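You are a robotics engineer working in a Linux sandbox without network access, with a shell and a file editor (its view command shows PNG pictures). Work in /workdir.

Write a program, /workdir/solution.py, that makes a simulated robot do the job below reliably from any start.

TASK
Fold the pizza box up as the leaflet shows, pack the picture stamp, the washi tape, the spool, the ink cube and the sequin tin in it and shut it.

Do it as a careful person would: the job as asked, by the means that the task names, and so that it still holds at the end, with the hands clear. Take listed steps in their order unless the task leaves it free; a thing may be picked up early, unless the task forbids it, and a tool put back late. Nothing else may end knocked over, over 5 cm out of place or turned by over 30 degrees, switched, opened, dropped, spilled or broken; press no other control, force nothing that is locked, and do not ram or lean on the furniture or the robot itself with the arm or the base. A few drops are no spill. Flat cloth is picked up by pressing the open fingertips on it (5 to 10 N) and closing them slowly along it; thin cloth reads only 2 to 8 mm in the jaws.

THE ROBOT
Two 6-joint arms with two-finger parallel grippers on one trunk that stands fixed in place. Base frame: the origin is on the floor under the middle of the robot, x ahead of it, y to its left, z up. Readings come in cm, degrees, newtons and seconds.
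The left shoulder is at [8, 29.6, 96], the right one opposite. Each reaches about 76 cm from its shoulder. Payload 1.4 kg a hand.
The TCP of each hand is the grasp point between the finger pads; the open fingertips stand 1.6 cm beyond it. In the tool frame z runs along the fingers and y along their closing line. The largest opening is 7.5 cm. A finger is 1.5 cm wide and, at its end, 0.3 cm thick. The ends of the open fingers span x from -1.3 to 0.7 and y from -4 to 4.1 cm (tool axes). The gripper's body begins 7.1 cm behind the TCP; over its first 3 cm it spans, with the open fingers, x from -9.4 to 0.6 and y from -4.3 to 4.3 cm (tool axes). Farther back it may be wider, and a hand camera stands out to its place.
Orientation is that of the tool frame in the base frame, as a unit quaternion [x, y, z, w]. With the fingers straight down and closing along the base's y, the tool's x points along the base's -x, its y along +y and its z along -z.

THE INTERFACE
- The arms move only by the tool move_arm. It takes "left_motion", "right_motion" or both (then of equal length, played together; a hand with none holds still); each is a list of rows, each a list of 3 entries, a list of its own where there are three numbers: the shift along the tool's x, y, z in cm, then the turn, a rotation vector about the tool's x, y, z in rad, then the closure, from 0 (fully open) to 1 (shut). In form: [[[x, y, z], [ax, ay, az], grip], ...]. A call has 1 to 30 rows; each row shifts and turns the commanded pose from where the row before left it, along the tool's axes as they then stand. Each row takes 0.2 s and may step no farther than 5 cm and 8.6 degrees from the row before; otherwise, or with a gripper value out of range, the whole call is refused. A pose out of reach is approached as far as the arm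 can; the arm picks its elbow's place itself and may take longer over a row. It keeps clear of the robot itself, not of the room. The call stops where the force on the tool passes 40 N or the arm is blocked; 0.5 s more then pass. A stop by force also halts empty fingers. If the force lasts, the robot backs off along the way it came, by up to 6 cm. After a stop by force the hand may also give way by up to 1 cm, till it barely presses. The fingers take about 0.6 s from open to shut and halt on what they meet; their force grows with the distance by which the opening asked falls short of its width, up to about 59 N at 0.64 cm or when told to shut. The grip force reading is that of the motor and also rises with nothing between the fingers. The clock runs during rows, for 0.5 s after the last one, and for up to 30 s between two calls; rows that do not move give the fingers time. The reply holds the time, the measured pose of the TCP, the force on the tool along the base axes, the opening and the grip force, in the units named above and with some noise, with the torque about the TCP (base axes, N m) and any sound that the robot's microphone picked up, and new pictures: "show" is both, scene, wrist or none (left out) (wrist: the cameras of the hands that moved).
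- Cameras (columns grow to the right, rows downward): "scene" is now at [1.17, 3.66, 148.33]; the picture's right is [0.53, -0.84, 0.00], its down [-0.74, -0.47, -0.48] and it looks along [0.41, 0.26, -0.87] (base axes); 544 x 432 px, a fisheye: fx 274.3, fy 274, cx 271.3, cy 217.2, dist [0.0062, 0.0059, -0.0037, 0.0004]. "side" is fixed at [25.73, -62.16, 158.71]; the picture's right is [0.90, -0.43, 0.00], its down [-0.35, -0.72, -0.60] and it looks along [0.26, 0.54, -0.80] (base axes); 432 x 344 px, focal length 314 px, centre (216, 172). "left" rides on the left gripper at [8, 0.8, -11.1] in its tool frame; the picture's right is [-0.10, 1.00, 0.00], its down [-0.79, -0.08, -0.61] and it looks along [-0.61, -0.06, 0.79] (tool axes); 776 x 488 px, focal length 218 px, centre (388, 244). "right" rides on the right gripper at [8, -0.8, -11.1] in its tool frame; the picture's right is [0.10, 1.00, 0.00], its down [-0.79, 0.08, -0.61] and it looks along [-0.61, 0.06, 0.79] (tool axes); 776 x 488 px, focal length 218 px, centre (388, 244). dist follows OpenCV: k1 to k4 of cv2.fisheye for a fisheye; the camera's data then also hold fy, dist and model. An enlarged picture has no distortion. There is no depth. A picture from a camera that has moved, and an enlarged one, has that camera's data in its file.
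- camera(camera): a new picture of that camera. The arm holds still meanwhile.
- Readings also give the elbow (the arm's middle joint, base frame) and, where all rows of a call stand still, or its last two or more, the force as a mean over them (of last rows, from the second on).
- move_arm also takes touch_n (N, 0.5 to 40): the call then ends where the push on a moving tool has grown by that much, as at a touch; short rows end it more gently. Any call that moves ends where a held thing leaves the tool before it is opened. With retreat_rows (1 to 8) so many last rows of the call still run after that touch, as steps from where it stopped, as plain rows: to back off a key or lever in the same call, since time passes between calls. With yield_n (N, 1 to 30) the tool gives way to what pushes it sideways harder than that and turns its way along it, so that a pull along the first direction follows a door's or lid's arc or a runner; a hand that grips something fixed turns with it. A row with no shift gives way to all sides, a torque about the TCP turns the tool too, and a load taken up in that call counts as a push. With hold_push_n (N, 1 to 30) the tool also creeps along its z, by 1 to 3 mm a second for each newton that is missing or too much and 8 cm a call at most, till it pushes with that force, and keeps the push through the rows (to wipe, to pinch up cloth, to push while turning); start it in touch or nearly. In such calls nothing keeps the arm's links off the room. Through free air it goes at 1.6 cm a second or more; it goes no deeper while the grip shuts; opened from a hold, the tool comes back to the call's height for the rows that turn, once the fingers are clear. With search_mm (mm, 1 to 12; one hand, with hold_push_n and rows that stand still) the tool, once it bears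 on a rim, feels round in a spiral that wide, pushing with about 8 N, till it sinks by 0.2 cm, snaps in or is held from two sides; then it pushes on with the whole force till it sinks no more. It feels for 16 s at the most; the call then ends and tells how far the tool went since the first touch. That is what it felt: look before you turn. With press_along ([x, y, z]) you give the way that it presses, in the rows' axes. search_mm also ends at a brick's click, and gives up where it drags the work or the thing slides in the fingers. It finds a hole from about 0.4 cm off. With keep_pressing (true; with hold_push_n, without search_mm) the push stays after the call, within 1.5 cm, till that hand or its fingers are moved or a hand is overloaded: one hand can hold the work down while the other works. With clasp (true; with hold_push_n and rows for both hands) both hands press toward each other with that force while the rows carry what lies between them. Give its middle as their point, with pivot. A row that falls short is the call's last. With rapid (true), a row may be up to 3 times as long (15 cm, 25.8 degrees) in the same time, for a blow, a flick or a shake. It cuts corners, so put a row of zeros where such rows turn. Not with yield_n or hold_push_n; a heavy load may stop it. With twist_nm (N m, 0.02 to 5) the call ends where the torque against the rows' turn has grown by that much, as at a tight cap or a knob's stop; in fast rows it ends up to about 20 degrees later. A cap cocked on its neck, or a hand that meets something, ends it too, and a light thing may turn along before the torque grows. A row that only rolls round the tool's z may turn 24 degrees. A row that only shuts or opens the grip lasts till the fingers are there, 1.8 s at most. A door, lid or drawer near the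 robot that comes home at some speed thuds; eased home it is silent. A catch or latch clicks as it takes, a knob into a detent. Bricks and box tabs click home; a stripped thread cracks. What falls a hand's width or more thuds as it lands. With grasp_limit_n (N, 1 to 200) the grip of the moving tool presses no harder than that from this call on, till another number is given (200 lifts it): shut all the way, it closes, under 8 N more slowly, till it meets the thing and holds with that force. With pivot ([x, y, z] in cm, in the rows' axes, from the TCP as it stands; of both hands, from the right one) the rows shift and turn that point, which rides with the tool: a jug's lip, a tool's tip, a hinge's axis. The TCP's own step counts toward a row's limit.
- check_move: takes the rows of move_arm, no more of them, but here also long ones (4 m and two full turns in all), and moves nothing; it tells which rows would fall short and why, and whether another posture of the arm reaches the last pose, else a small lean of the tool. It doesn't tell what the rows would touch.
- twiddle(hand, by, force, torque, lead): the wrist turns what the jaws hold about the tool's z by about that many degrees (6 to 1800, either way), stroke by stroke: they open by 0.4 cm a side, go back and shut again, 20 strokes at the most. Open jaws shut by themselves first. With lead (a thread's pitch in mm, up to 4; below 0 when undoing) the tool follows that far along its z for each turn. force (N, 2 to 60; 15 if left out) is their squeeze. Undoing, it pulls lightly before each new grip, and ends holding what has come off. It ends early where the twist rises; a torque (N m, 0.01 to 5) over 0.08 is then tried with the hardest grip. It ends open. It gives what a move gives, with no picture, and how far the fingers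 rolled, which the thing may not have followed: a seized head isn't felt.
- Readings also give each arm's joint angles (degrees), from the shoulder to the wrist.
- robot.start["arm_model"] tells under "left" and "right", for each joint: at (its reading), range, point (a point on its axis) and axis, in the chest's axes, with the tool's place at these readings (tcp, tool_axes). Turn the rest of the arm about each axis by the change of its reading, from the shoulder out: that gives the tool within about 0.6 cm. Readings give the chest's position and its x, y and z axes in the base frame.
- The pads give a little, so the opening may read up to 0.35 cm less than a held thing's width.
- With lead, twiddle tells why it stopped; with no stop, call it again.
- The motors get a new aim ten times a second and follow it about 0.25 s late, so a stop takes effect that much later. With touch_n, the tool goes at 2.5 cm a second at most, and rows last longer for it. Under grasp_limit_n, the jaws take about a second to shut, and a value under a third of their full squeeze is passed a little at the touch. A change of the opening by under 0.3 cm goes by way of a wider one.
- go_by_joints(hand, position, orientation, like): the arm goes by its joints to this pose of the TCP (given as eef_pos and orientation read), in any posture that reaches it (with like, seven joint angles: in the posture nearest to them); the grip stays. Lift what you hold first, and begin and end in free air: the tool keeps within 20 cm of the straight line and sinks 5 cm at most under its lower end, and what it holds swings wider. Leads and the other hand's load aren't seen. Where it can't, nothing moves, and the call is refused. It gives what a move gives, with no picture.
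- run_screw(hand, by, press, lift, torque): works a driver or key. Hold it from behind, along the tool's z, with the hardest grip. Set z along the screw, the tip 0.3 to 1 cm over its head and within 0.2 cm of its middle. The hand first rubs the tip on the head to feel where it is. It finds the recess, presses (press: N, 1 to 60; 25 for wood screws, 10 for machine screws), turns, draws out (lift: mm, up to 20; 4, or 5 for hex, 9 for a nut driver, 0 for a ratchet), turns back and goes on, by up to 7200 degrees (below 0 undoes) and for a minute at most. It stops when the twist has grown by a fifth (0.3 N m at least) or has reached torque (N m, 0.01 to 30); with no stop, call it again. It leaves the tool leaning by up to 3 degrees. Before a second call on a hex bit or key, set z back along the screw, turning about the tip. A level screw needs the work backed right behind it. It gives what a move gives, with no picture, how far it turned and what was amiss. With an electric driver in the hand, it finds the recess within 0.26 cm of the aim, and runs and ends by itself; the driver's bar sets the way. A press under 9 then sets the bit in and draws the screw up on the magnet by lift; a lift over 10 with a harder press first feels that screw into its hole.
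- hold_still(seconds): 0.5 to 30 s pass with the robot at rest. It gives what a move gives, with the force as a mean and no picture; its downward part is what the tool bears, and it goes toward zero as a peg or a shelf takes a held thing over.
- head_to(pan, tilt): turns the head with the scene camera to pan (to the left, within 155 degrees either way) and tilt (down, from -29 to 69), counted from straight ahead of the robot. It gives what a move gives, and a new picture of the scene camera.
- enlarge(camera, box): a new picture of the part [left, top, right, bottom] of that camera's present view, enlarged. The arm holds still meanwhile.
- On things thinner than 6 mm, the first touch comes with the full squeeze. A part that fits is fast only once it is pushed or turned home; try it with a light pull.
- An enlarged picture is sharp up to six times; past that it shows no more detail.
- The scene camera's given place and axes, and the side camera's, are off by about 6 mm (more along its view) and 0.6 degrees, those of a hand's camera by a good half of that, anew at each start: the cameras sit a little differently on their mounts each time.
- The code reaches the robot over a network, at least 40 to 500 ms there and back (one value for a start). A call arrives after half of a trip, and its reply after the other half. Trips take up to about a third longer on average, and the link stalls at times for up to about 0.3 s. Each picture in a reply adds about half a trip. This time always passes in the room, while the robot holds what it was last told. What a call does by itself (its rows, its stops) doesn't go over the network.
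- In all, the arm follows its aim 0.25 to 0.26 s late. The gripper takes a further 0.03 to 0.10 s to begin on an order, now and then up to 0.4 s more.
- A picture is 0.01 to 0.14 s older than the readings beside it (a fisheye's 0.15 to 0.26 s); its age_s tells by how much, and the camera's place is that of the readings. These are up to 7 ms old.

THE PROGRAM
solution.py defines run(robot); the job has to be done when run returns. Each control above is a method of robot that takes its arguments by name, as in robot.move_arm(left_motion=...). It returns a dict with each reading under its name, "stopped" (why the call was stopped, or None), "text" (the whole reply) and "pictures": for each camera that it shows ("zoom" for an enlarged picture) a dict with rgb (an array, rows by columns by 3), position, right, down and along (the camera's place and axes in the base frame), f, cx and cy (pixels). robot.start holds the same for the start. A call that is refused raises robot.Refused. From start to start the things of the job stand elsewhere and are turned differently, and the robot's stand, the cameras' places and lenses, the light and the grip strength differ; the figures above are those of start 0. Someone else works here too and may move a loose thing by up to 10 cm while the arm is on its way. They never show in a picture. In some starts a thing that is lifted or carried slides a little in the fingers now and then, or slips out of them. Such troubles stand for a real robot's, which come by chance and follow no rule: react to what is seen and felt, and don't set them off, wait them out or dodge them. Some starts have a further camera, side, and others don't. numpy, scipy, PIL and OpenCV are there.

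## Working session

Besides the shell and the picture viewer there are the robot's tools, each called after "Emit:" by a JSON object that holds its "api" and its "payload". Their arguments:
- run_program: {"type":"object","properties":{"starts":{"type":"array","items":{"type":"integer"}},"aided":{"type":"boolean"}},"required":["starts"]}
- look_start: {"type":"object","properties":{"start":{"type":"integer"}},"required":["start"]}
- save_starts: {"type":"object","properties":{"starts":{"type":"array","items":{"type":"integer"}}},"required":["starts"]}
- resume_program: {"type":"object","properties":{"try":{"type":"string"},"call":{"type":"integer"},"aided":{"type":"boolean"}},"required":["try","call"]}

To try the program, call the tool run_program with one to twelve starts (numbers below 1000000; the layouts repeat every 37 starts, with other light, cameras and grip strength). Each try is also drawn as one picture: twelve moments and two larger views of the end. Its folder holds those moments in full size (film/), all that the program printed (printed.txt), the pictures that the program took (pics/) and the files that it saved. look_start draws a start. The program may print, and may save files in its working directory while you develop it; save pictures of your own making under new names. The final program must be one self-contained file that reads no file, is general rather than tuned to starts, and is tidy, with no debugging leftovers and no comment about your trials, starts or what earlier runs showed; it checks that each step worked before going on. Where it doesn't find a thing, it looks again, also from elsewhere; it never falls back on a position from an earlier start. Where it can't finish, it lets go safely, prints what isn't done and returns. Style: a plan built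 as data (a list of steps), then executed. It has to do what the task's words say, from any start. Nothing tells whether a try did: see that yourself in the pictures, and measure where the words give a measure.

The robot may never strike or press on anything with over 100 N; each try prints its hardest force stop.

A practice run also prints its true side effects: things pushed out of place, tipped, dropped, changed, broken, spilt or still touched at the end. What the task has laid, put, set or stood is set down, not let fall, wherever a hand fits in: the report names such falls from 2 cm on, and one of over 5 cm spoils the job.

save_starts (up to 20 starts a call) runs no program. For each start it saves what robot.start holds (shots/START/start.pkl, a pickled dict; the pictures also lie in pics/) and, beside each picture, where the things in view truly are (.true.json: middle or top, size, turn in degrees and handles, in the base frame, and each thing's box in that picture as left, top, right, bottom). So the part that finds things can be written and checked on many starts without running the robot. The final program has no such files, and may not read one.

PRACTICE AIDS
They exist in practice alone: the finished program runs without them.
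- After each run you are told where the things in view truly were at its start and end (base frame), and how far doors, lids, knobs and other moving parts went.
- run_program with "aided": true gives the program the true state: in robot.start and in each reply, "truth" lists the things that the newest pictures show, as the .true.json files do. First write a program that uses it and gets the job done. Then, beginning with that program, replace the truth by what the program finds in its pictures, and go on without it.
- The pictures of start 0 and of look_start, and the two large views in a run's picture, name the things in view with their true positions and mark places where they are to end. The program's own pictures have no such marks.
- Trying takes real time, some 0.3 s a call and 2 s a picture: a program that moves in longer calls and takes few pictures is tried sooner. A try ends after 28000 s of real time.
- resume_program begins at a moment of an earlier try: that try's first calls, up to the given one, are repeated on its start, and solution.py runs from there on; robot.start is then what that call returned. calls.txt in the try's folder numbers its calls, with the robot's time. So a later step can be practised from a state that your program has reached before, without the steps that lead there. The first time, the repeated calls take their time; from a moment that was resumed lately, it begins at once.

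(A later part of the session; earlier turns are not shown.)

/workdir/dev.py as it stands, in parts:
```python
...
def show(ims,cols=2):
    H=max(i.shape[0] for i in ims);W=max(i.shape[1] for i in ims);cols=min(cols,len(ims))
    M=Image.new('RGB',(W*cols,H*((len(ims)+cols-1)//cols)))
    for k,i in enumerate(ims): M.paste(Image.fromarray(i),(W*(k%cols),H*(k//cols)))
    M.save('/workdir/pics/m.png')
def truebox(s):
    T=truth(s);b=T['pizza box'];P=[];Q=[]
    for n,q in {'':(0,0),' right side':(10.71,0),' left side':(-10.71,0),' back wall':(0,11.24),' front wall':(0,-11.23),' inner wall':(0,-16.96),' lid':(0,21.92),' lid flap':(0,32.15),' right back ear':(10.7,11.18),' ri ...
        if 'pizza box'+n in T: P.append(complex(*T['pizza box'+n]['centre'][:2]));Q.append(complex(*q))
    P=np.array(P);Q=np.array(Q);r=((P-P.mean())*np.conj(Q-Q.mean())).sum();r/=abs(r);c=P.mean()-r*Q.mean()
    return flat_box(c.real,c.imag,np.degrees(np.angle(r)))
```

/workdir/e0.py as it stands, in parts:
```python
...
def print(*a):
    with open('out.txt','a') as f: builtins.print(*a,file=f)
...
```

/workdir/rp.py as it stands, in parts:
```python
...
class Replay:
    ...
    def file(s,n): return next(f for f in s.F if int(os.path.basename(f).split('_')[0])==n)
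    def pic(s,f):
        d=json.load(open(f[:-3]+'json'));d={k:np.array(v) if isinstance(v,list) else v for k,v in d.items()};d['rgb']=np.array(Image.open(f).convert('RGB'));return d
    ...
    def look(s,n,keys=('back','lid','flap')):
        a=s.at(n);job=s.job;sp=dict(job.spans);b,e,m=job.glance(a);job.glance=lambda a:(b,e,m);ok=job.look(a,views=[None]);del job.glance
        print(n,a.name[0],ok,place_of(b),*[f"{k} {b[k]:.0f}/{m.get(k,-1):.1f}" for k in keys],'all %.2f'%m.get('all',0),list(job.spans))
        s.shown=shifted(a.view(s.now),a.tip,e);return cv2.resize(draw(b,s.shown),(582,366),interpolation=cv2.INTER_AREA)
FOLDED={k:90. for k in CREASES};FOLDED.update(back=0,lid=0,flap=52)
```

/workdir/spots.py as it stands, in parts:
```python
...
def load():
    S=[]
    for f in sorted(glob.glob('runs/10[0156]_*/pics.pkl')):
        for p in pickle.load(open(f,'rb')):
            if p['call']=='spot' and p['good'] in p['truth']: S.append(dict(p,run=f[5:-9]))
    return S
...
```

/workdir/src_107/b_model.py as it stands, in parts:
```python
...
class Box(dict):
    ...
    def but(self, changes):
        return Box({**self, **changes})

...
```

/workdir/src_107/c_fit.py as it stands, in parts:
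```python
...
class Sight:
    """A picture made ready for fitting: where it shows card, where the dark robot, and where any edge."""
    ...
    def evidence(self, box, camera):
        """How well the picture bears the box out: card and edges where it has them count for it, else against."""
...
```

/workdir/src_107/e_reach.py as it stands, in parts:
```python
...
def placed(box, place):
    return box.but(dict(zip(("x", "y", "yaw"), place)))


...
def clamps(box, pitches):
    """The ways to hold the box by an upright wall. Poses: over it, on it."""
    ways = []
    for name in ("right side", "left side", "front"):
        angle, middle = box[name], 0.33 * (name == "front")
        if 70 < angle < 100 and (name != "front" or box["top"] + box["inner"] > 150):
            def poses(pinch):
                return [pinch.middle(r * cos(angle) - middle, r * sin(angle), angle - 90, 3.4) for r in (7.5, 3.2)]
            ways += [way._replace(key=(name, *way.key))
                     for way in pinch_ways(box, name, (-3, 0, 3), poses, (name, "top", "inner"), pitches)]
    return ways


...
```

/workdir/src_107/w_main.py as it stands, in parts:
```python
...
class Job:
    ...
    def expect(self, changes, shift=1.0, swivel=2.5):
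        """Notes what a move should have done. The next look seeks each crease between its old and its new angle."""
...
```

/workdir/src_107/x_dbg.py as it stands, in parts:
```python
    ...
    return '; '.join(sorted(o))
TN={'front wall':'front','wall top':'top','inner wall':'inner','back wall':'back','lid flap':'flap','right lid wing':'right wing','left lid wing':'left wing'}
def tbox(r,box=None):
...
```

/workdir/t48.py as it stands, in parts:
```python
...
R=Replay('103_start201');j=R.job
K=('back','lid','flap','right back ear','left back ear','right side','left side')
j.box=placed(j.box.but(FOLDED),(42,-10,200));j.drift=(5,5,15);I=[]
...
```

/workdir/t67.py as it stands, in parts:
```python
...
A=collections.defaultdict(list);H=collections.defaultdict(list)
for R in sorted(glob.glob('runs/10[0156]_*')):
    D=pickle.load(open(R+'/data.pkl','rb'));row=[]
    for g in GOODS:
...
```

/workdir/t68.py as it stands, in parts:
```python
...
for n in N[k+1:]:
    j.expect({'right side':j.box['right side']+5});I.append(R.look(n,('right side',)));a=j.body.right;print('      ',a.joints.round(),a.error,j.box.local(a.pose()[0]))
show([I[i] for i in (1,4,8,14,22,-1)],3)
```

View /workdir/runs/107_start310/film.png

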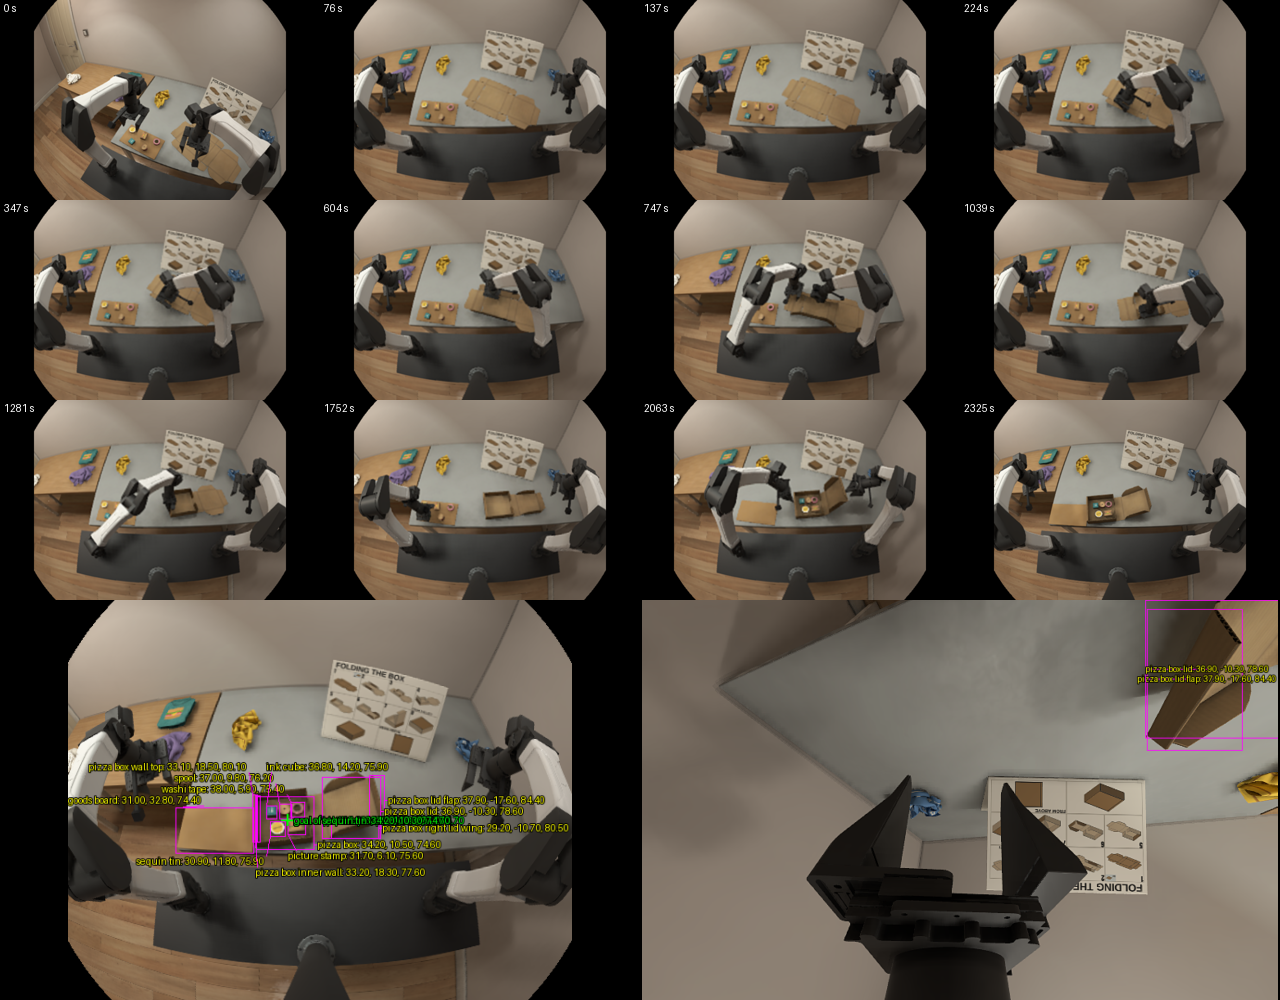

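```bash
cd /workdir && cat src/h_lid.py; tail -n 135 runs/107_start310/calls.txt | awk '{printf "%s@%d%s ",$1,$2,($4=="move_arm"?"":" "$4)}'; ls runs/107_start310/pics/*.png | sed 's/.*\///' | sort -n | tail -45 | tr '\n' ' '; ls runs/107_start310/film
```

```text
# The lid.


def swung(box, swing):
    """The box with its lid swung up from the table by this angle, shared out as the two creases take it."""
    lid = np.interp(swing, (12, 50, 100, 190), (0, 10, 10, 100))
    return box.but({"back": swing - lid, "lid": lid})


def swing_of(box):
    return box["back"] + box["lid"]


class LiftLid(Task):
    """Lifts the lid and the back wall off the table by a wing, which pivots between the fingertips."""

    name = "back wall"
    HIGHEST = 54

    def done(self, job):
        return swing_of(job.box) > 8

    def grip(self, box, key, swing, z=0.0, width=0.0):
        hand, flip, pitch = key
        tip = swung(box, swing).point(7.69 if hand == "right" else -7.69, 25, 2.6, "lid")
        return tip + Z * z, Pinch(box, f"{hand} wing", 0, flip, pitch, 0).upright, width

    def ways(self, box):
        ways, now = [], swing_of(box)
        for key in product(("right", "left"), (1, -1), (0, 12, 25, 35)):
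            poses = [self.grip(box, key, now, 6, WIDEST), *(self.grip(box, key, s) for s in (now, 30, self.HIGHEST))]
            if not clashes(raised_edges(swung(box, self.HIGHEST), f"{key[0]} wing"), poses[-1]):
                ways.append(Way(key, poses, 0.1 * key[2]))
        return steadied(ways, clamps(box, (0, 22, 36)))

    def attempt(self, job, arm, key):
        box, body, now, rest = job.box, job.body, swing_of(job.box), 20
        body.move(arm, self.grip(box, key, now, 4, 3), self.grip(box, key, now, 0, 3), grasp_limit_n=200)
        body.move(arm, *[self.grip(box, key, now)] * 8, grasp_limit_n=9)
        body.move(arm, *(self.grip(box, key, swing) for swing in np.linspace(now, self.HIGHEST, 7)), pace=0.8)
        body.wait(8)
        body.move(arm, *(self.grip(box, key, swing) for swing in np.linspace(self.HIGHEST, rest, 6)), pace=1)
        body.move(arm, *[self.grip(box, key, rest, 0, 2.5)] * 4, self.grip(box, key, rest, 6, 2.5))
        job.expect({"back": rest - 4, "lid": 0})


class ShutLid(Task):
    """Slips the fingers under the lid's end and swings it over, while the other hand holds the front wall.

    Then one finger keeps the lid down and the other backs the box, and the hand at the front tucks the flap in.
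    """

    name = "lid"
    attempts = 5

    def __init__(self):
        self.rest = None

    def done(self, job):
        return swing_of(job.box) > (168 if job.box["flap"] > 80 else 176)

    @staticmethod
    def sprung(box):
        """Whether the lid was bent over before and has sprung back."""
        return box["lid"] > 25

    @staticmethod
    def righting(box, pinch, back, gap=0.0):
        """The pose that has pushed the back wall this far by the foot of a bent lid."""
        x, z = pinch.place(box.but({"back": back}).point(0, 15.8, -0.2, "lid"))
        return pinch.inner(x + gap, z + gap, -30, 3.5)

    def reaching(self, box, pinch):
        """The poses that bring the fingers behind the lid, wherever it rests."""
        if self.sprung(box):
            return [self.righting(box, pinch, box["back"], gap) for gap in (6, 2, 0.5)]
        if swing_of(box) > 55:
            x, z = pinch.place(box.point(0, 26.5, 0, "lid"))
            return [pinch.middle(x + gap, z + gap, -42, 0) for gap in (5, 2, 0.5)]
        x, z = pinch.place(box.point(0, 30.07, 0, "lid"))
        flap_edge = box.but({"flap": 52}).point(0, 34.25, 0, "flap")
        beyond, low = max(x + 2, pinch.place(flap_edge)[0] + 1.1), max(0.3, z - 6)
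        return [pinch.middle(*at, -42, 0) for at in ((beyond + 0.5, z + 6), (beyond, low), (x - 1.5, low))]

    @staticmethod
    def behind(box, pinch, swing):
        """The pose that has pushed the lid this far."""
        if swing < 62:
            x, z = pinch.place(swung(box, swing).point(0, 30.07, 0, "lid"))
            return pinch.middle(x - 3.5 * cos(62) + 0.3, z - 3.5 * sin(62), -42, 0)
        return pinch.middle(*pinch.place(swung(box, swing).point(0, 26.5, -0.2, "lid")), -42, 0)

    @staticmethod
    def rise(swing):
        """How far above the hinge the rear hand's finger meets the lid."""
        return -5.8 * sin(swing) / cos(swing)

    @staticmethod
    def backing(pinch, rise, gap=-0.6):
        """The pose with one fingertip on the lid and the other behind the back wall."""
        return pinch.outer(CARD / 2 + gap, 0.5 + rise, -37)

    @staticmethod
    def tucking(box, pinch, swing, flap, gap=0.0):
        x, z = pinch.place(swung(box, swing).but({"flap": flap}).point(0, 32.5, -0.3 - gap, "flap"))
        return pinch.middle(x, z, -35, 0)

    @staticmethod
    def stopping(pinch):
        return pinch.outer(0.15, 4.1, -45, 2.3)

    @staticmethod
    def watching(pinch):
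        return pinch.middle(7, 12, -35, WIDEST)

    def ways(self, box):
        def poses(pinch):
            return [*self.reaching(box, pinch)[:2], *(self.behind(box, pinch, swing) for swing in (60, 90)),
                    *(self.backing(pinch, rise) for rise in (11, 0))]

        rests = []
        for rest in clamps(box, (0, 22, 36)):
            if rest.key[:2] == ("front", 0):
                pinch = Pinch(box, *rest.key)
                rests.append(rest._replace(poses=[*rest.poses, self.stopping(pinch), self.watching(pinch),
                                                  self.tucking(box, pinch, 171, 105)]))
        return steadied(pinch_ways(box, "back", (0,), poses, NAMES), rests, 5)

    def approach(self, job, arm, way, rest):
        self.rest, helper = rest.key, job.other(arm)
        if not self.sprung(job.box):
            return super().approach(job, arm, way, rest)
        for hand, pose in ((helper, self.watching(Pinch(job.box, *rest.key))), (arm, job.in_room(way.poses[0]))):
            job.go(hand, pose)
            job.look(hand, views=[None])

    def attempt(self, job, arm, key):
        helper, rest = job.other(arm), self.rest
        try:
            self.tuck(job, arm, helper, rest, *self.swing_over(job, arm, key, helper, rest))
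        except Stopped:
            job.expect({"back": 20, "lid": 0}, 3, 6)
        tip, turn = arm.pose()
        away = Pinch(job.box, "back", *key).out
        job.body.move(arm, *((tip + up * Z + out * away, turn, WIDEST) for up, out in ((1.5, 1), (5, 13))), pace=1)
        job.body.move(helper, self.watching(Pinch(job.box, *rest)), pace=1)
        job.expect({"back": 55, "lid": 55, "flap": 65})
        job.expect({"back": 88, "lid": 90, "flap": 90})

    @staticmethod
    def confirm(job, helper, swing, **others):
        """The lid's swing as the front hand sees it."""
        job.expect({"back": 88, "lid": swing - 88, **others})
        if not job.look(helper, views=[None]) or abs(swing_of(job.box) - swing) > 16:
            raise Stopped
        return swing_of(job.box)

    def swing_over(self, job, arm, key, helper, rest):
        """Brings the lid down to ajar. Tells the rear hand's crease and rise."""
        box, move = job.box, job.body.move
        back, front = Pinch(box, "back", *key), Pinch(box, *rest)
        if self.sprung(box):
            move(helper, front.outer(3, 4.3, -45, 2.3), self.stopping(front), pace=0.8)
            move(arm, *self.reaching(box, back)[1:],
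                 *(self.righting(box, back, angle) for angle in np.linspace(box["back"], 90, 6)), pace=0.5)
        else:
            swings = np.linspace(swing_of(box) + 5, max(90, swing_of(box)), 9)
            move(arm, *self.reaching(box, back)[1:], *(self.behind(box, back, swing) for swing in swings), pace=0.9)
            job.resting = None
            move(helper, *(front.outer(0.15, *pose) for pose in ((3.2, 0, 1.3), (3.6, -4, 3.4), (4.1, -32, 3.4))),
                 self.stopping(front), pace=0.4)
            move(arm, self.backing(back, 11, 0.5), self.backing(back, 6, 1.4), pace=0.6)
        if not move(arm, self.backing(back, 3.6, 1.4), self.backing(back, 3.4, 0.5), pace=0.6):
            raise Stopped
        rise = 3.4 + 0.85 * (self.rise(150) - self.rise(self.confirm(job, helper, 143)))
        move(arm, self.backing(back, rise, 0.5), self.backing(back, rise, -1), pace=0.4)
        return back, rise

    def tuck(self, job, arm, helper, rest, back, rise):
        """Pushes the flap in till its edge is seen to clear the front wall, and draws it down behind that."""
        body, front = job.body, Pinch(job.box, *rest)
        body.move(helper, front.outer(4.5, 4.5, -45, 2.3), front.middle(4.5, 10, -35, 0))
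        swing = self.confirm(job, helper, 155)
        box, front, sunk = job.box, Pinch(job.box, *rest), self.rise(swing) - rise
        body.move(helper, self.tucking(box, front, swing, box["flap"], 2))
        body.move(helper, *(self.tucking(box, front, swing, flap) for flap in np.linspace(box["flap"], 106, 5)), pace=0.5)
        tip, turn, _ = self.tucking(box, front, 159, 110)
        body.move_both({arm: [self.backing(back, self.rise(157) - sunk)], helper: [(tip, turn, 0)]}, pace=0.4)
        for _ in range(5):
            self.confirm(job, helper, 160, flap=98)
            x, z = Pinch(job.box, *rest).place(job.box.point(0, 34.25, 0, "flap"))
            if x < -1:
                break
            rise = min(6 - z, max(0, z + 2.2 - front.place(tip)[1]))
            tip = tip - front.out * min(1, 0.9 * (x + 1.6)) + Z * np.clip(rise, -1, 1)
            sunk -= 0.35 * (6.4 - z) * (z < 5.9)
            body.move_both({arm: [self.backing(back, self.rise(157) - sunk)], helper: [(tip, turn, 0)]}, pace=0.3)
        else:
            raise Stopped
        tip = tip - Z * min(z - 4, front.place(tip)[1] - 5.2)
        body.move_both({arm: [self.backing(back, self.rise(167) - sunk)], helper: [(tip, turn, 0)]}, pace=0.4)
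        for rise in self.rise(168) - sunk - np.arange(0, 1.5, 0.25):
            if not body.move(arm, self.backing(back, rise)) or arm.force[2] > 10:
                break
        tip = tip + 2.5 * front.out + 0.5 * Z
        body.move_both({arm: [self.backing(back, rise - 0.6)], helper: [(tip, turn, 0)]}, pace=0.5)
        body.move(helper, front.middle(2, 9, -35, 0))
        self.confirm(job, helper, 172, flap=95)
        if job.box["flap"] < 80:
            raise Stopped
        body.move(helper, front.middle(-2.8, 9.5, -35, 0), *[front.middle(-2.8, 5.1, -35, 0)] * 8 * PAUSE, pace=0.7)

    def check(self, job, arm, way):
        job.look(job.other(arm))


class PressRidge(Task):
    """Presses on the front wall, so that its tabs end at the bottom of their slots."""

    name = "front wall"

    def __init__(self):
        self.pressed = False

    def done(self, job):
        if swing_of(job.box) < 155:
            raise Trouble("the lid has sprung open again")
        return self.pressed

    @staticmethod
    def over(box, key, z):
        yaw, lean = key
        return box.point(0, -8.4, z + 0.4 * sin(lean)), hand_turn(box["yaw"] + yaw, lean, box["yaw"] + yaw), WIDEST

    def ways(self, box):
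        return [Way(key, [self.over(box, key, z) for z in (12, 5, 0.8)], 0.2 * key[1]) for key in product((90, -90), (0, 12))]

    def attempt(self, job, arm, key):
        box, body = job.box, job.body
        body.move(arm, self.over(box, key, 8), self.over(box, key, 5.9), pace=1)
        body.bear_down(arm, [self.over(box, key, z) for z in np.arange(5.7, 3.3, -0.3)], -20 * Z)
        body.wait(10)
        body.move(arm, self.over(box, key, 7), pace=0.5)
        self.pressed = True
790@1817 791@1820 792@1820 camera 793@1821 camera 794@1830 795@1830 camera 796@1833 797@1833 camera 798@1837 799@1841 800@1843 801@1850 802@1850 camera 803@1852 804@1856 805@1859 806@1862 807@1862 camera 808@1863 camera 809@1872 810@1873 camera 811@1875 812@1875 camera 813@1879 814@1884 815@1887 816@1892 817@1892 camera 818@1895 819@1898 820@1901 821@1903 822@1904 camera 823@1905 camera 824@1910 825@1911 camera 826@1913 827@1914 camera 828@1918 829@1922 830@1925 831@1931 832@1931 camera 833@1933 834@1936 835@1940 836@1943 837@1943 camera 838@1944 camera 839@1948 840@1949 camera 841@1953 842@1957 843@1958 camera 844@1960 845@1964 846@1970 847@1979 hold_still 848@1982 849@1984 850@1986 851@1987 camera 852@2003 853@2004 camera 854@2011 855@2017 856@2020 857@2025 858@2027 859@2027 camera 860@2041 861@2043 862@2043 camera 863@2063 864@2065 865@2065 camera 866@2080 867@2081 868@2081 camera 869@2085 870@2087 871@2087 camera 872@2094 873@2101 874@2103 875@2105 876@2106 camera 877@2140 878@2145 879@2145 camera 880@2159 881@2160 camera 882@2163 883@2164 camera 884@2171 885@2176 886@2179 887@2183 888@2186 889@2186 camera 890@2201 891@2203 892@2203 camera 893@2209 894@2211 895@2212 896@2213 camera 897@2220 898@2225 899@2229 900@2233 901@2235 902@2236 camera 903@2247 904@2249 905@2250 camera 906@2258 907@2260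 908@2261 camera 909@2275 910@2276 911@2277 camera 912@2281 913@2282 914@2282 camera 915@2289 916@2294 917@2297 918@2300 919@2304 920@2304 camera 921@2319 922@2320 923@2323 924@2324 836_left.png 841_left.png 842_left.png 844_left.png 846_left.png 851_left.png 856_left.png 857_left.png 859_left.png 861_left.png 867_left.png 872_left.png 873_left.png 875_left.png 877_left.png 882_left.png 887_left.png 888_left.png 890_left.png 892_left.png 897_left.png 902_left.png 903_left.png 906_left.png 909_right.png 917_right.png 919_right.png 925_left.png 928_left.png 932_left.png 935_left.png 938_right.png 943_left.png 946_left.png 948_left.png 950_right.png 957_left.png 960_left.png 964_right.png 970_left.png 973_left.png 976_left.png 979_left.png 982_right.png 989_left.png 00_0s.png
01_76s.png
02_137s.png
03_224s.png
04_347s.png
05_604s.png
06_747s.png
07_1039s.png
08_1281s.png
09_1752s.png
10_2063s.png
11_2325s.png
```

```bash
cd /workdir && cat > t69.py <<'E'
from rp import *
R=Replay('107_start310');I=[]
for n in 906,909,917,919,925,928,932,935,938,943,946,948,950,957,960,964,970,973,976,979:
    im=cv2.resize(R.pic(R.file(n))['rgb'][:400,100:676],(384,267),interpolation=cv2.INTER_AREA);cv2.putText(im,str(n),(2,16),0,.6,(255,255,0),2);I.append(im)
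show(I,5)
E
python3 t69.py >/dev/null
```

```text
(no output)
```

View /workdir/pics/m.png

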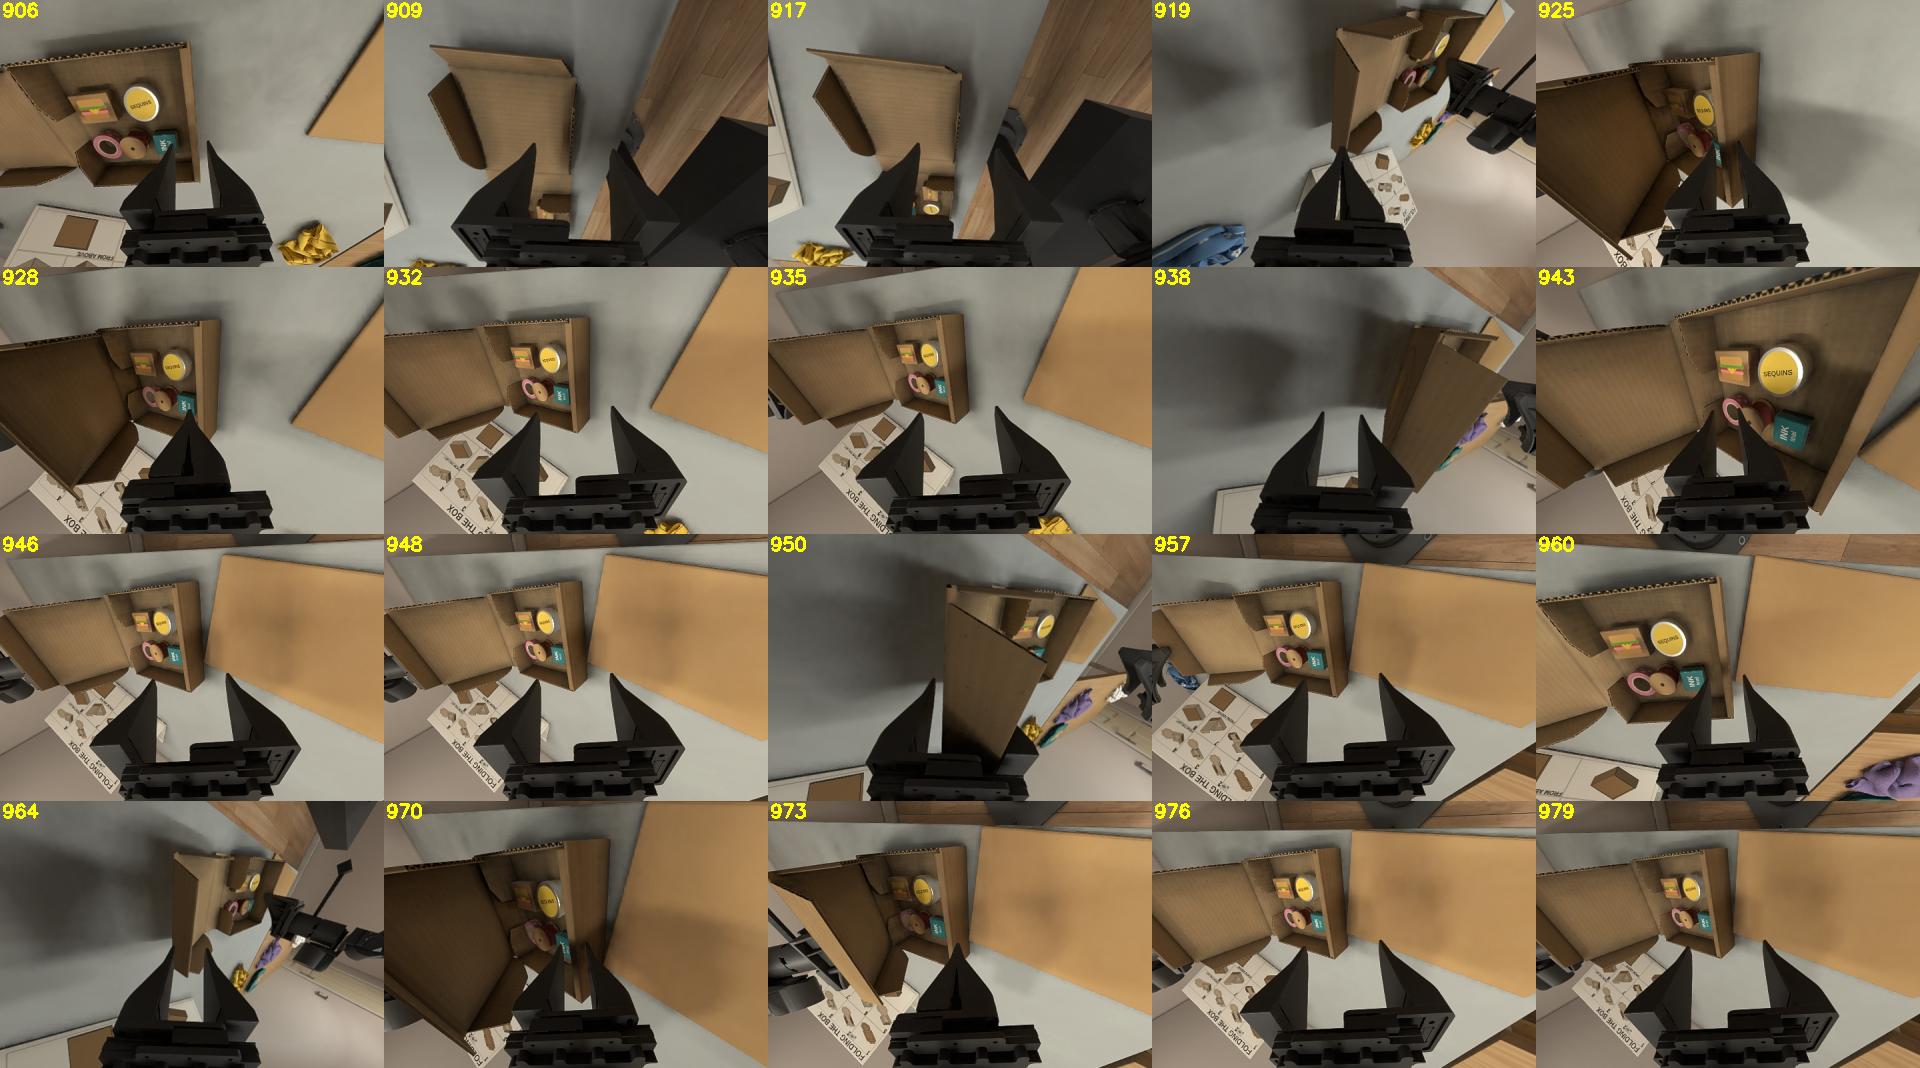

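```bash
cd /workdir && cat > t69.py <<'E'
from rp import *
R=Replay('107_start310');I=[]
for n in 906,925,928,932,970,973:
    im=R.pic(R.file(n))['rgb'][20:380,0:440];im=(255*(im/255)**.55).astype(np.uint8)
    im=cv2.resize(im,None,fx=1.45,fy=1.45,interpolation=cv2.INTER_CUBIC);cv2.putText(im,str(n),(2,16),0,.6,(255,255,0),2);I.append(im)
show(I,3)
j=R.job
K=('back','lid','flap','right back ear','left back ear','right side','left side','right wing','left wing')
j.box=placed(j.box.but(FOLDED),(37,-7,188));j.drift=(5,5,15)
E={k:90 for k in K[3:]}
for n in 902,906,909: j.expect(E,.2,.5);R.look(n,K)
j.expect({'back':16,'lid':0});R.look(917,K);R.look(919,K)
def C(n,s,**k): j.expect({'back':88,'lid':s-88,**k});R.look(n,K)
def end(stop):
    if stop: j.expect({"back": 20, "lid": 0}, 3, 6)
    j.expect({"back": 55, "lid": 55, "flap": 65});j.expect({"back": 88, "lid": 90, "flap": 90})
C(925,143);C(928,155);end(1)
for n in 932,935,938: R.look(n,K)
C(943,143);end(1)
for n in 946,948,950: R.look(n,K)
E
python3 t69.py | tail -14 | sed 's/right /R/g;s/left /L/g'
```

```text
902 l True [ 36.9 -12.3 186. ] back -0/1.0 lid 0/0.9 flap 52/0.9 Rback ear 91/1.0 Lback ear 85/0.9 Rside 90/1.0 Lside 91/1.0 Rwing 90/0.8 Lwing 87/1.0 all 0.89 []
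906 l True [ 36.8 -12.3 186.2] back -1/-1.0 lid 0/0.9 flap 54/1.0 Rback ear 90/1.0 Lback ear 86/1.0 Rside 92/1.0 Lside 91/0.8 Rwing 93/0.9 Lwing 87/1.0 all 0.93 []
909 r True [ 36.8 -12.2 186.5] back -0/1.0 lid 1/0.7 flap 61/0.8 Rback ear 89/1.0 Lback ear 87/0.0 Rside 88/0.8 Lside 91/-1.0 Rwing 92/1.0 Lwing 89/1.0 all 0.84 ['Lback ear', 'Lside']
917 r True [ 36.9 -12.4 186.7] back 13/1.0 lid 2/0.7 flap 63/0.9 Rback ear 89/1.0 Lback ear 87/0.2 Rside 89/1.0 Lside 88/0.2 Rwing 91/1.0 Lwing 87/1.0 all 0.85 ['Lback ear', 'Lside']
919 r True [ 36.8 -12.3 186.7] back 12/0.9 lid 2/1.0 flap 63/1.0 Rback ear 90/1.0 Lback ear 88/1.0 Rside 90/1.0 Lside 93/1.0 Rwing 89/0.9 Lwing 87/0.9 all 0.93 []
925 l True [ 37.5 -11.4 186.7] back 90/0.9 lid 40/1.0 flap 64/1.0 Rback ear 90/0.9 Lback ear 88/1.0 Rside 90/1.0 Lside 93/0.7 Rwing 89/1.0 Lwing 87/0.9 all 0.88 []
928 l True [ 37.9 -10.  187.3] back 73/0.2 lid 40/0.6 flap 66/1.0 Rback ear 90/0.3 Lback ear 88/0.1 Rside 90/1.0 Lside 93/0.8 Rwing 89/1.0 Lwing 88/0.5 all 0.68 ['back']
932 l True [ 37.4  -6.1 186.8] back 42/1.0 lid 28/1.0 flap 61/1.0 Rback ear 91/1.0 Lback ear 88/1.0 Rside 91/1.0 Lside 91/0.9 Rwing 89/1.0 Lwing 84/1.0 all 0.97 []
935 l True [ 37.3  -6.  186.7] back 42/1.0 lid 27/1.0 flap 61/1.0 Rback ear 91/1.0 Lback ear 87/1.0 Rside 91/1.0 Lside 90/1.0 Rwing 90/1.0 Lwing 81/1.0 all 0.97 []
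938 r False [ 37.4  -6.2 186.7] back 42/0.3 lid 27/0.4 flap 60/0.3 Rback ear 91/0.9 Lback ear 87/-1.0 Rside 91/0.8 Lside 90/-1.0 Rwing 90/0.3 Lwing 81/-1.0 all 0.38 []
943 l True [ 35.7   3.9 188.4] back 49/1.0 lid 25/1.0 flap 63/1.0 Rback ear 91/1.0 Lback ear 87/0.8 Rside 90/1.0 Lside 90/0.7 Rwing 90/1.0 Lwing 79/0.9 all 0.87 []
946 l True [ 35.7   4.2 188.4] back 40/1.0 lid 25/1.0 flap 64/1.0 Rback ear 91/1.0 Lback ear 86/1.0 Rside 91/1.0 Lside 90/1.0 Rwing 90/1.0 Lwing 80/1.0 all 0.96 []
948 l True [ 35.7   4.2 188.4] back 40/0.9 lid 25/1.0 flap 64/1.0 Rback ear 91/1.0 Lback ear 86/1.0 Rside 91/1.0 Lside 90/1.0 Rwing 90/1.0 Lwing 79/1.0 all 0.96 []
950 r False [ 35.6   4.  188.5] back 37/0.6 lid 22/0.5 flap 64/0.2 Rback ear 91/1.0 Lback ear 86/-1.0 Rside 91/1.0 Lside 90/-1.0 Rwing 90/0.3 Lwing 79/-1.0 all 0.43 []
```

View /workdir/pics/m.png

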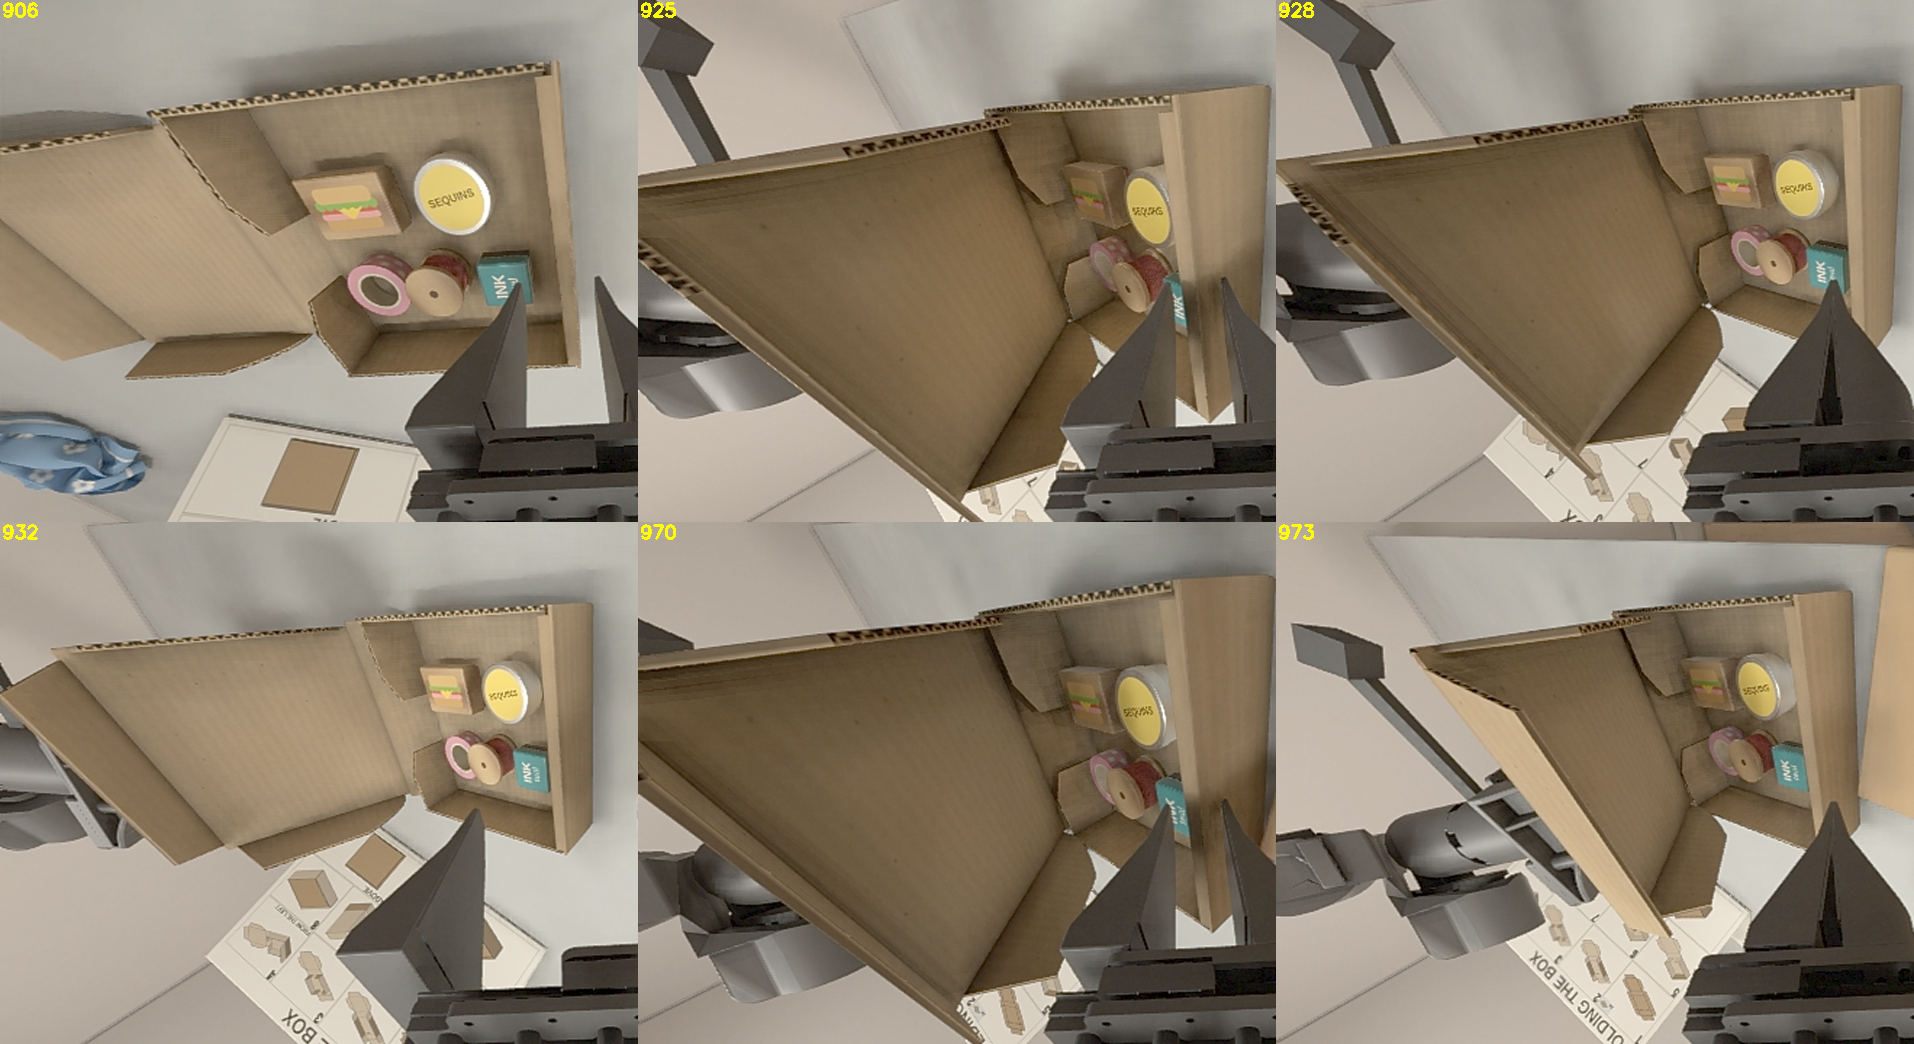

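```bash
cd /workdir && cat > t70.py <<'E'
from dev import *
TN={'back wall':'back','lid flap':'flap','right lid wing':'right wing','left lid wing':'left wing'}
def known(T): return {TN.get(n,n):t['now'] for t in T if 'now' in t for n in [t['name'].replace('pizza box','').strip()]}
O=[]
for R in sorted(glob.glob('runs/09[6-9]_*')+glob.glob('runs/10[0156]_*')):
    if not os.path.exists(R+'/data.pkl') if (os:=__import__('os')) else 0: continue
    D=pickle.load(open(R+'/data.pkl','rb'));K={};B=None;H={'right':[],'left':[]}
    for d in D:
        k=known(d['truth'])
        for h in H:
            w=k.get(h+' wing',0)
            if w>60 and (not H[h] or abs(w-H[h][-1])>1.5) and k.get('back',0)<60: H[h].append(round(w))
        if k.get('back',0)>70 and B:
            for h in H:
              if h+' wing' in K and h+' side' in K: O.append((round(K[h+' wing']-K[h+' side'],1),R[5:],h[0],K[h+' wing'],K[h+' side'],'seen',round(B[h+' wing']),round(B[h+' side']),'then',k.get('lid'),k.get(h+' wing'),k.get(h+' side'),H[h]))
            break
        K.update(k);B=d['box']
O.sort();print(len(O),np.percentile([o[3] for o in O],[0,10,25,50,75,90,100]),np.percentile([o[4] for o in O],[0,10,25,50,75,90,100]))
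for o in O[:14]+O[-5:]: print(*o)
E
python3 t70.py; grep -n "wing" src/b_model.py
```

```text
104 [87.3  88.76 89.57 90.1  94.93 97.77 99.6 ] [88.7 88.9 89.  89.3 89.7 89.9 91.2]
-2.5 100_start24 r 88.7 91.2 seen 87 91 then 55.9 None None [89]
-2.1 105_start37 l 87.4 89.5 seen 88 90 then 58.1 None None [87]
-1.7 105_start44 l 87.3 89.0 seen 87 90 then 57.4 None None [87]
-1.6 105_start41 r 88.0 89.6 seen 88 89 then 55.8 None None [88]
-1.5 101_start27 l 87.7 89.2 seen 89 90 then 54.1 None None [88]
-1.3 098_start19 l 88.1 89.4 seen 89 90 then 53.9 None None [88]
-1.1 105_start37 r 88.4 89.5 seen 88 90 then 58.1 None None [88]
-0.8 098_start15 r 88.7 89.5 seen 94 89 then 58.6 None None [70, 98, 89]
-0.8 106_start70 r 89.3 90.1 seen 94 90 then 57.1 None None [69, 97, 89]
-0.6 100_start35 l 88.2 88.8 seen 89 90 then 55.2 None None [88]
-0.6 105_start48 l 89.7 90.3 seen 92 91 then 56.8 None None [95, 90]
-0.5 101_start1 l 88.5 89.0 seen 88 89 then 55.4 None None [89]
-0.3 096_start13 l 89.5 89.8 seen 89 90 then 54.3 None None [90]
-0.3 096_start6 l 89.5 89.8 seen 91 90 then 58.4 None None [85, 96, 94, 92, 90]
9.3 098_start9 l 98.3 89.0 seen 98 89 then 60.6 None None [82, 98]
9.3 106_start51 l 98.2 88.9 seen 100 89 then 57.7 None None [85, 99]
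9.4 105_start217 r 98.3 88.9 seen 98 90 then 57.2 None None [86, 99]
9.5 101_start21 r 98.5 89.0 seen 97 90 then 56.5 None None [86, 99]
9.7 106_start50 l 98.7 89.0 seen 99 89 then 55.2 None None [68, 99]
25:        "wing": ("lid", (7.69, 23.4), (1, 0),
```

```bash
cd /workdir && cat > t71.py <<'E'
from rp import *
R=Replay('107_start307');j=R.job
for n,pl in ((128,(35.5,-29.8,147.9)),(141,(35.6,-29.8,148.5)),(158,(35.6,-29.8,148.3)),(547,(35.9,-35.5,142.7))):
    j.box=placed(j.box,pl).but({'right side':10});j.spans={'right side':(-25,15)};R.look(n,('right side',))
    S=Sight(R.shown,j.box,j.room)
    print(*[f"{a}:{S.evidence(j.box.but({'right side':a}),R.shown)[0]:.0f}" for a in range(-27,57,3)])
E
python3 t71.py; ls t*.py | tr '\n' ' '; grep -l "data.pkl" t*.py r*.py | xargs grep -l "Fit(" 
```

```text
128 r True [ 35.5 -29.8 147.9] right side 18/1.0 all 0.93 []
-27:854 -24:868 -21:873 -18:876 -15:880 -12:884 -9:889 -6:898 -3:918 0:930 3:933 6:933 9:937 12:939 15:936 18:936 21:936 24:935 27:923 30:912 33:895 36:884 39:877 42:871 45:864 48:859 51:851 54:842
141 r True [ 35.6 -29.8 148.5] right side 2/0.9 all 0.86 []
-27:838 -24:850 -21:854 -18:858 -15:863 -12:871 -9:887 -6:905 -3:914 0:914 3:916 6:916 9:916 12:916 15:916 18:914 21:915 24:917 27:913 30:914 33:908 36:893 39:878 42:868 45:858 48:850 51:842 54:833
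158 r True [ 35.6 -29.8 148.4] right side -12/1.0 all 0.87 []
-27:868 -24:881 -21:906 -18:923 -15:930 -12:930 -9:928 -6:916 -3:890 0:885 3:882 6:879 9:876 12:876 15:877 18:876 21:877 24:879 27:880 30:887 33:907 36:928 39:935 42:935 45:918 48:892 51:876 54:865
547 r True [ 35.9 -35.5 142.8] right side -22/1.0 all 0.90 []
-27:914 -24:926 -21:927 -18:923 -15:889 -12:881 -9:875 -6:870 -3:867 0:865 3:863 6:861 9:861 12:860 15:860 18:860 21:862 24:864 27:865 30:869 33:874 36:885 39:908 42:930 45:933 48:912 51:883 54:865
t1.py t10.py t11.py t12.py t13.py t14.py t15.py t16.py t17.py t18.py t19.py t2.py t20.py t21.py t22.py t23.py t24.py t25.py t26.py t27.py t28.py t29.py t3.py t30.py t31.py t32.py t33.py t34.py t35.py t36.py t37.py t38.py t39.py t4.py t40.py t41.py t42.py t43.py t44.py t45.py t46.py t47.py t48.py t49.py t5.py t50.py t51.py t52.py t53.py t54.py t55.py t56.py t57.py t58.py t59.py t6.py t60.py t61.py t62.py t63.py t64.py t65.py t66.py t67.py t68.py t69.py t7.py t70.py t71.py t8.py t9.py tl.py tl2.py tt.py t10.py
t11.py
```

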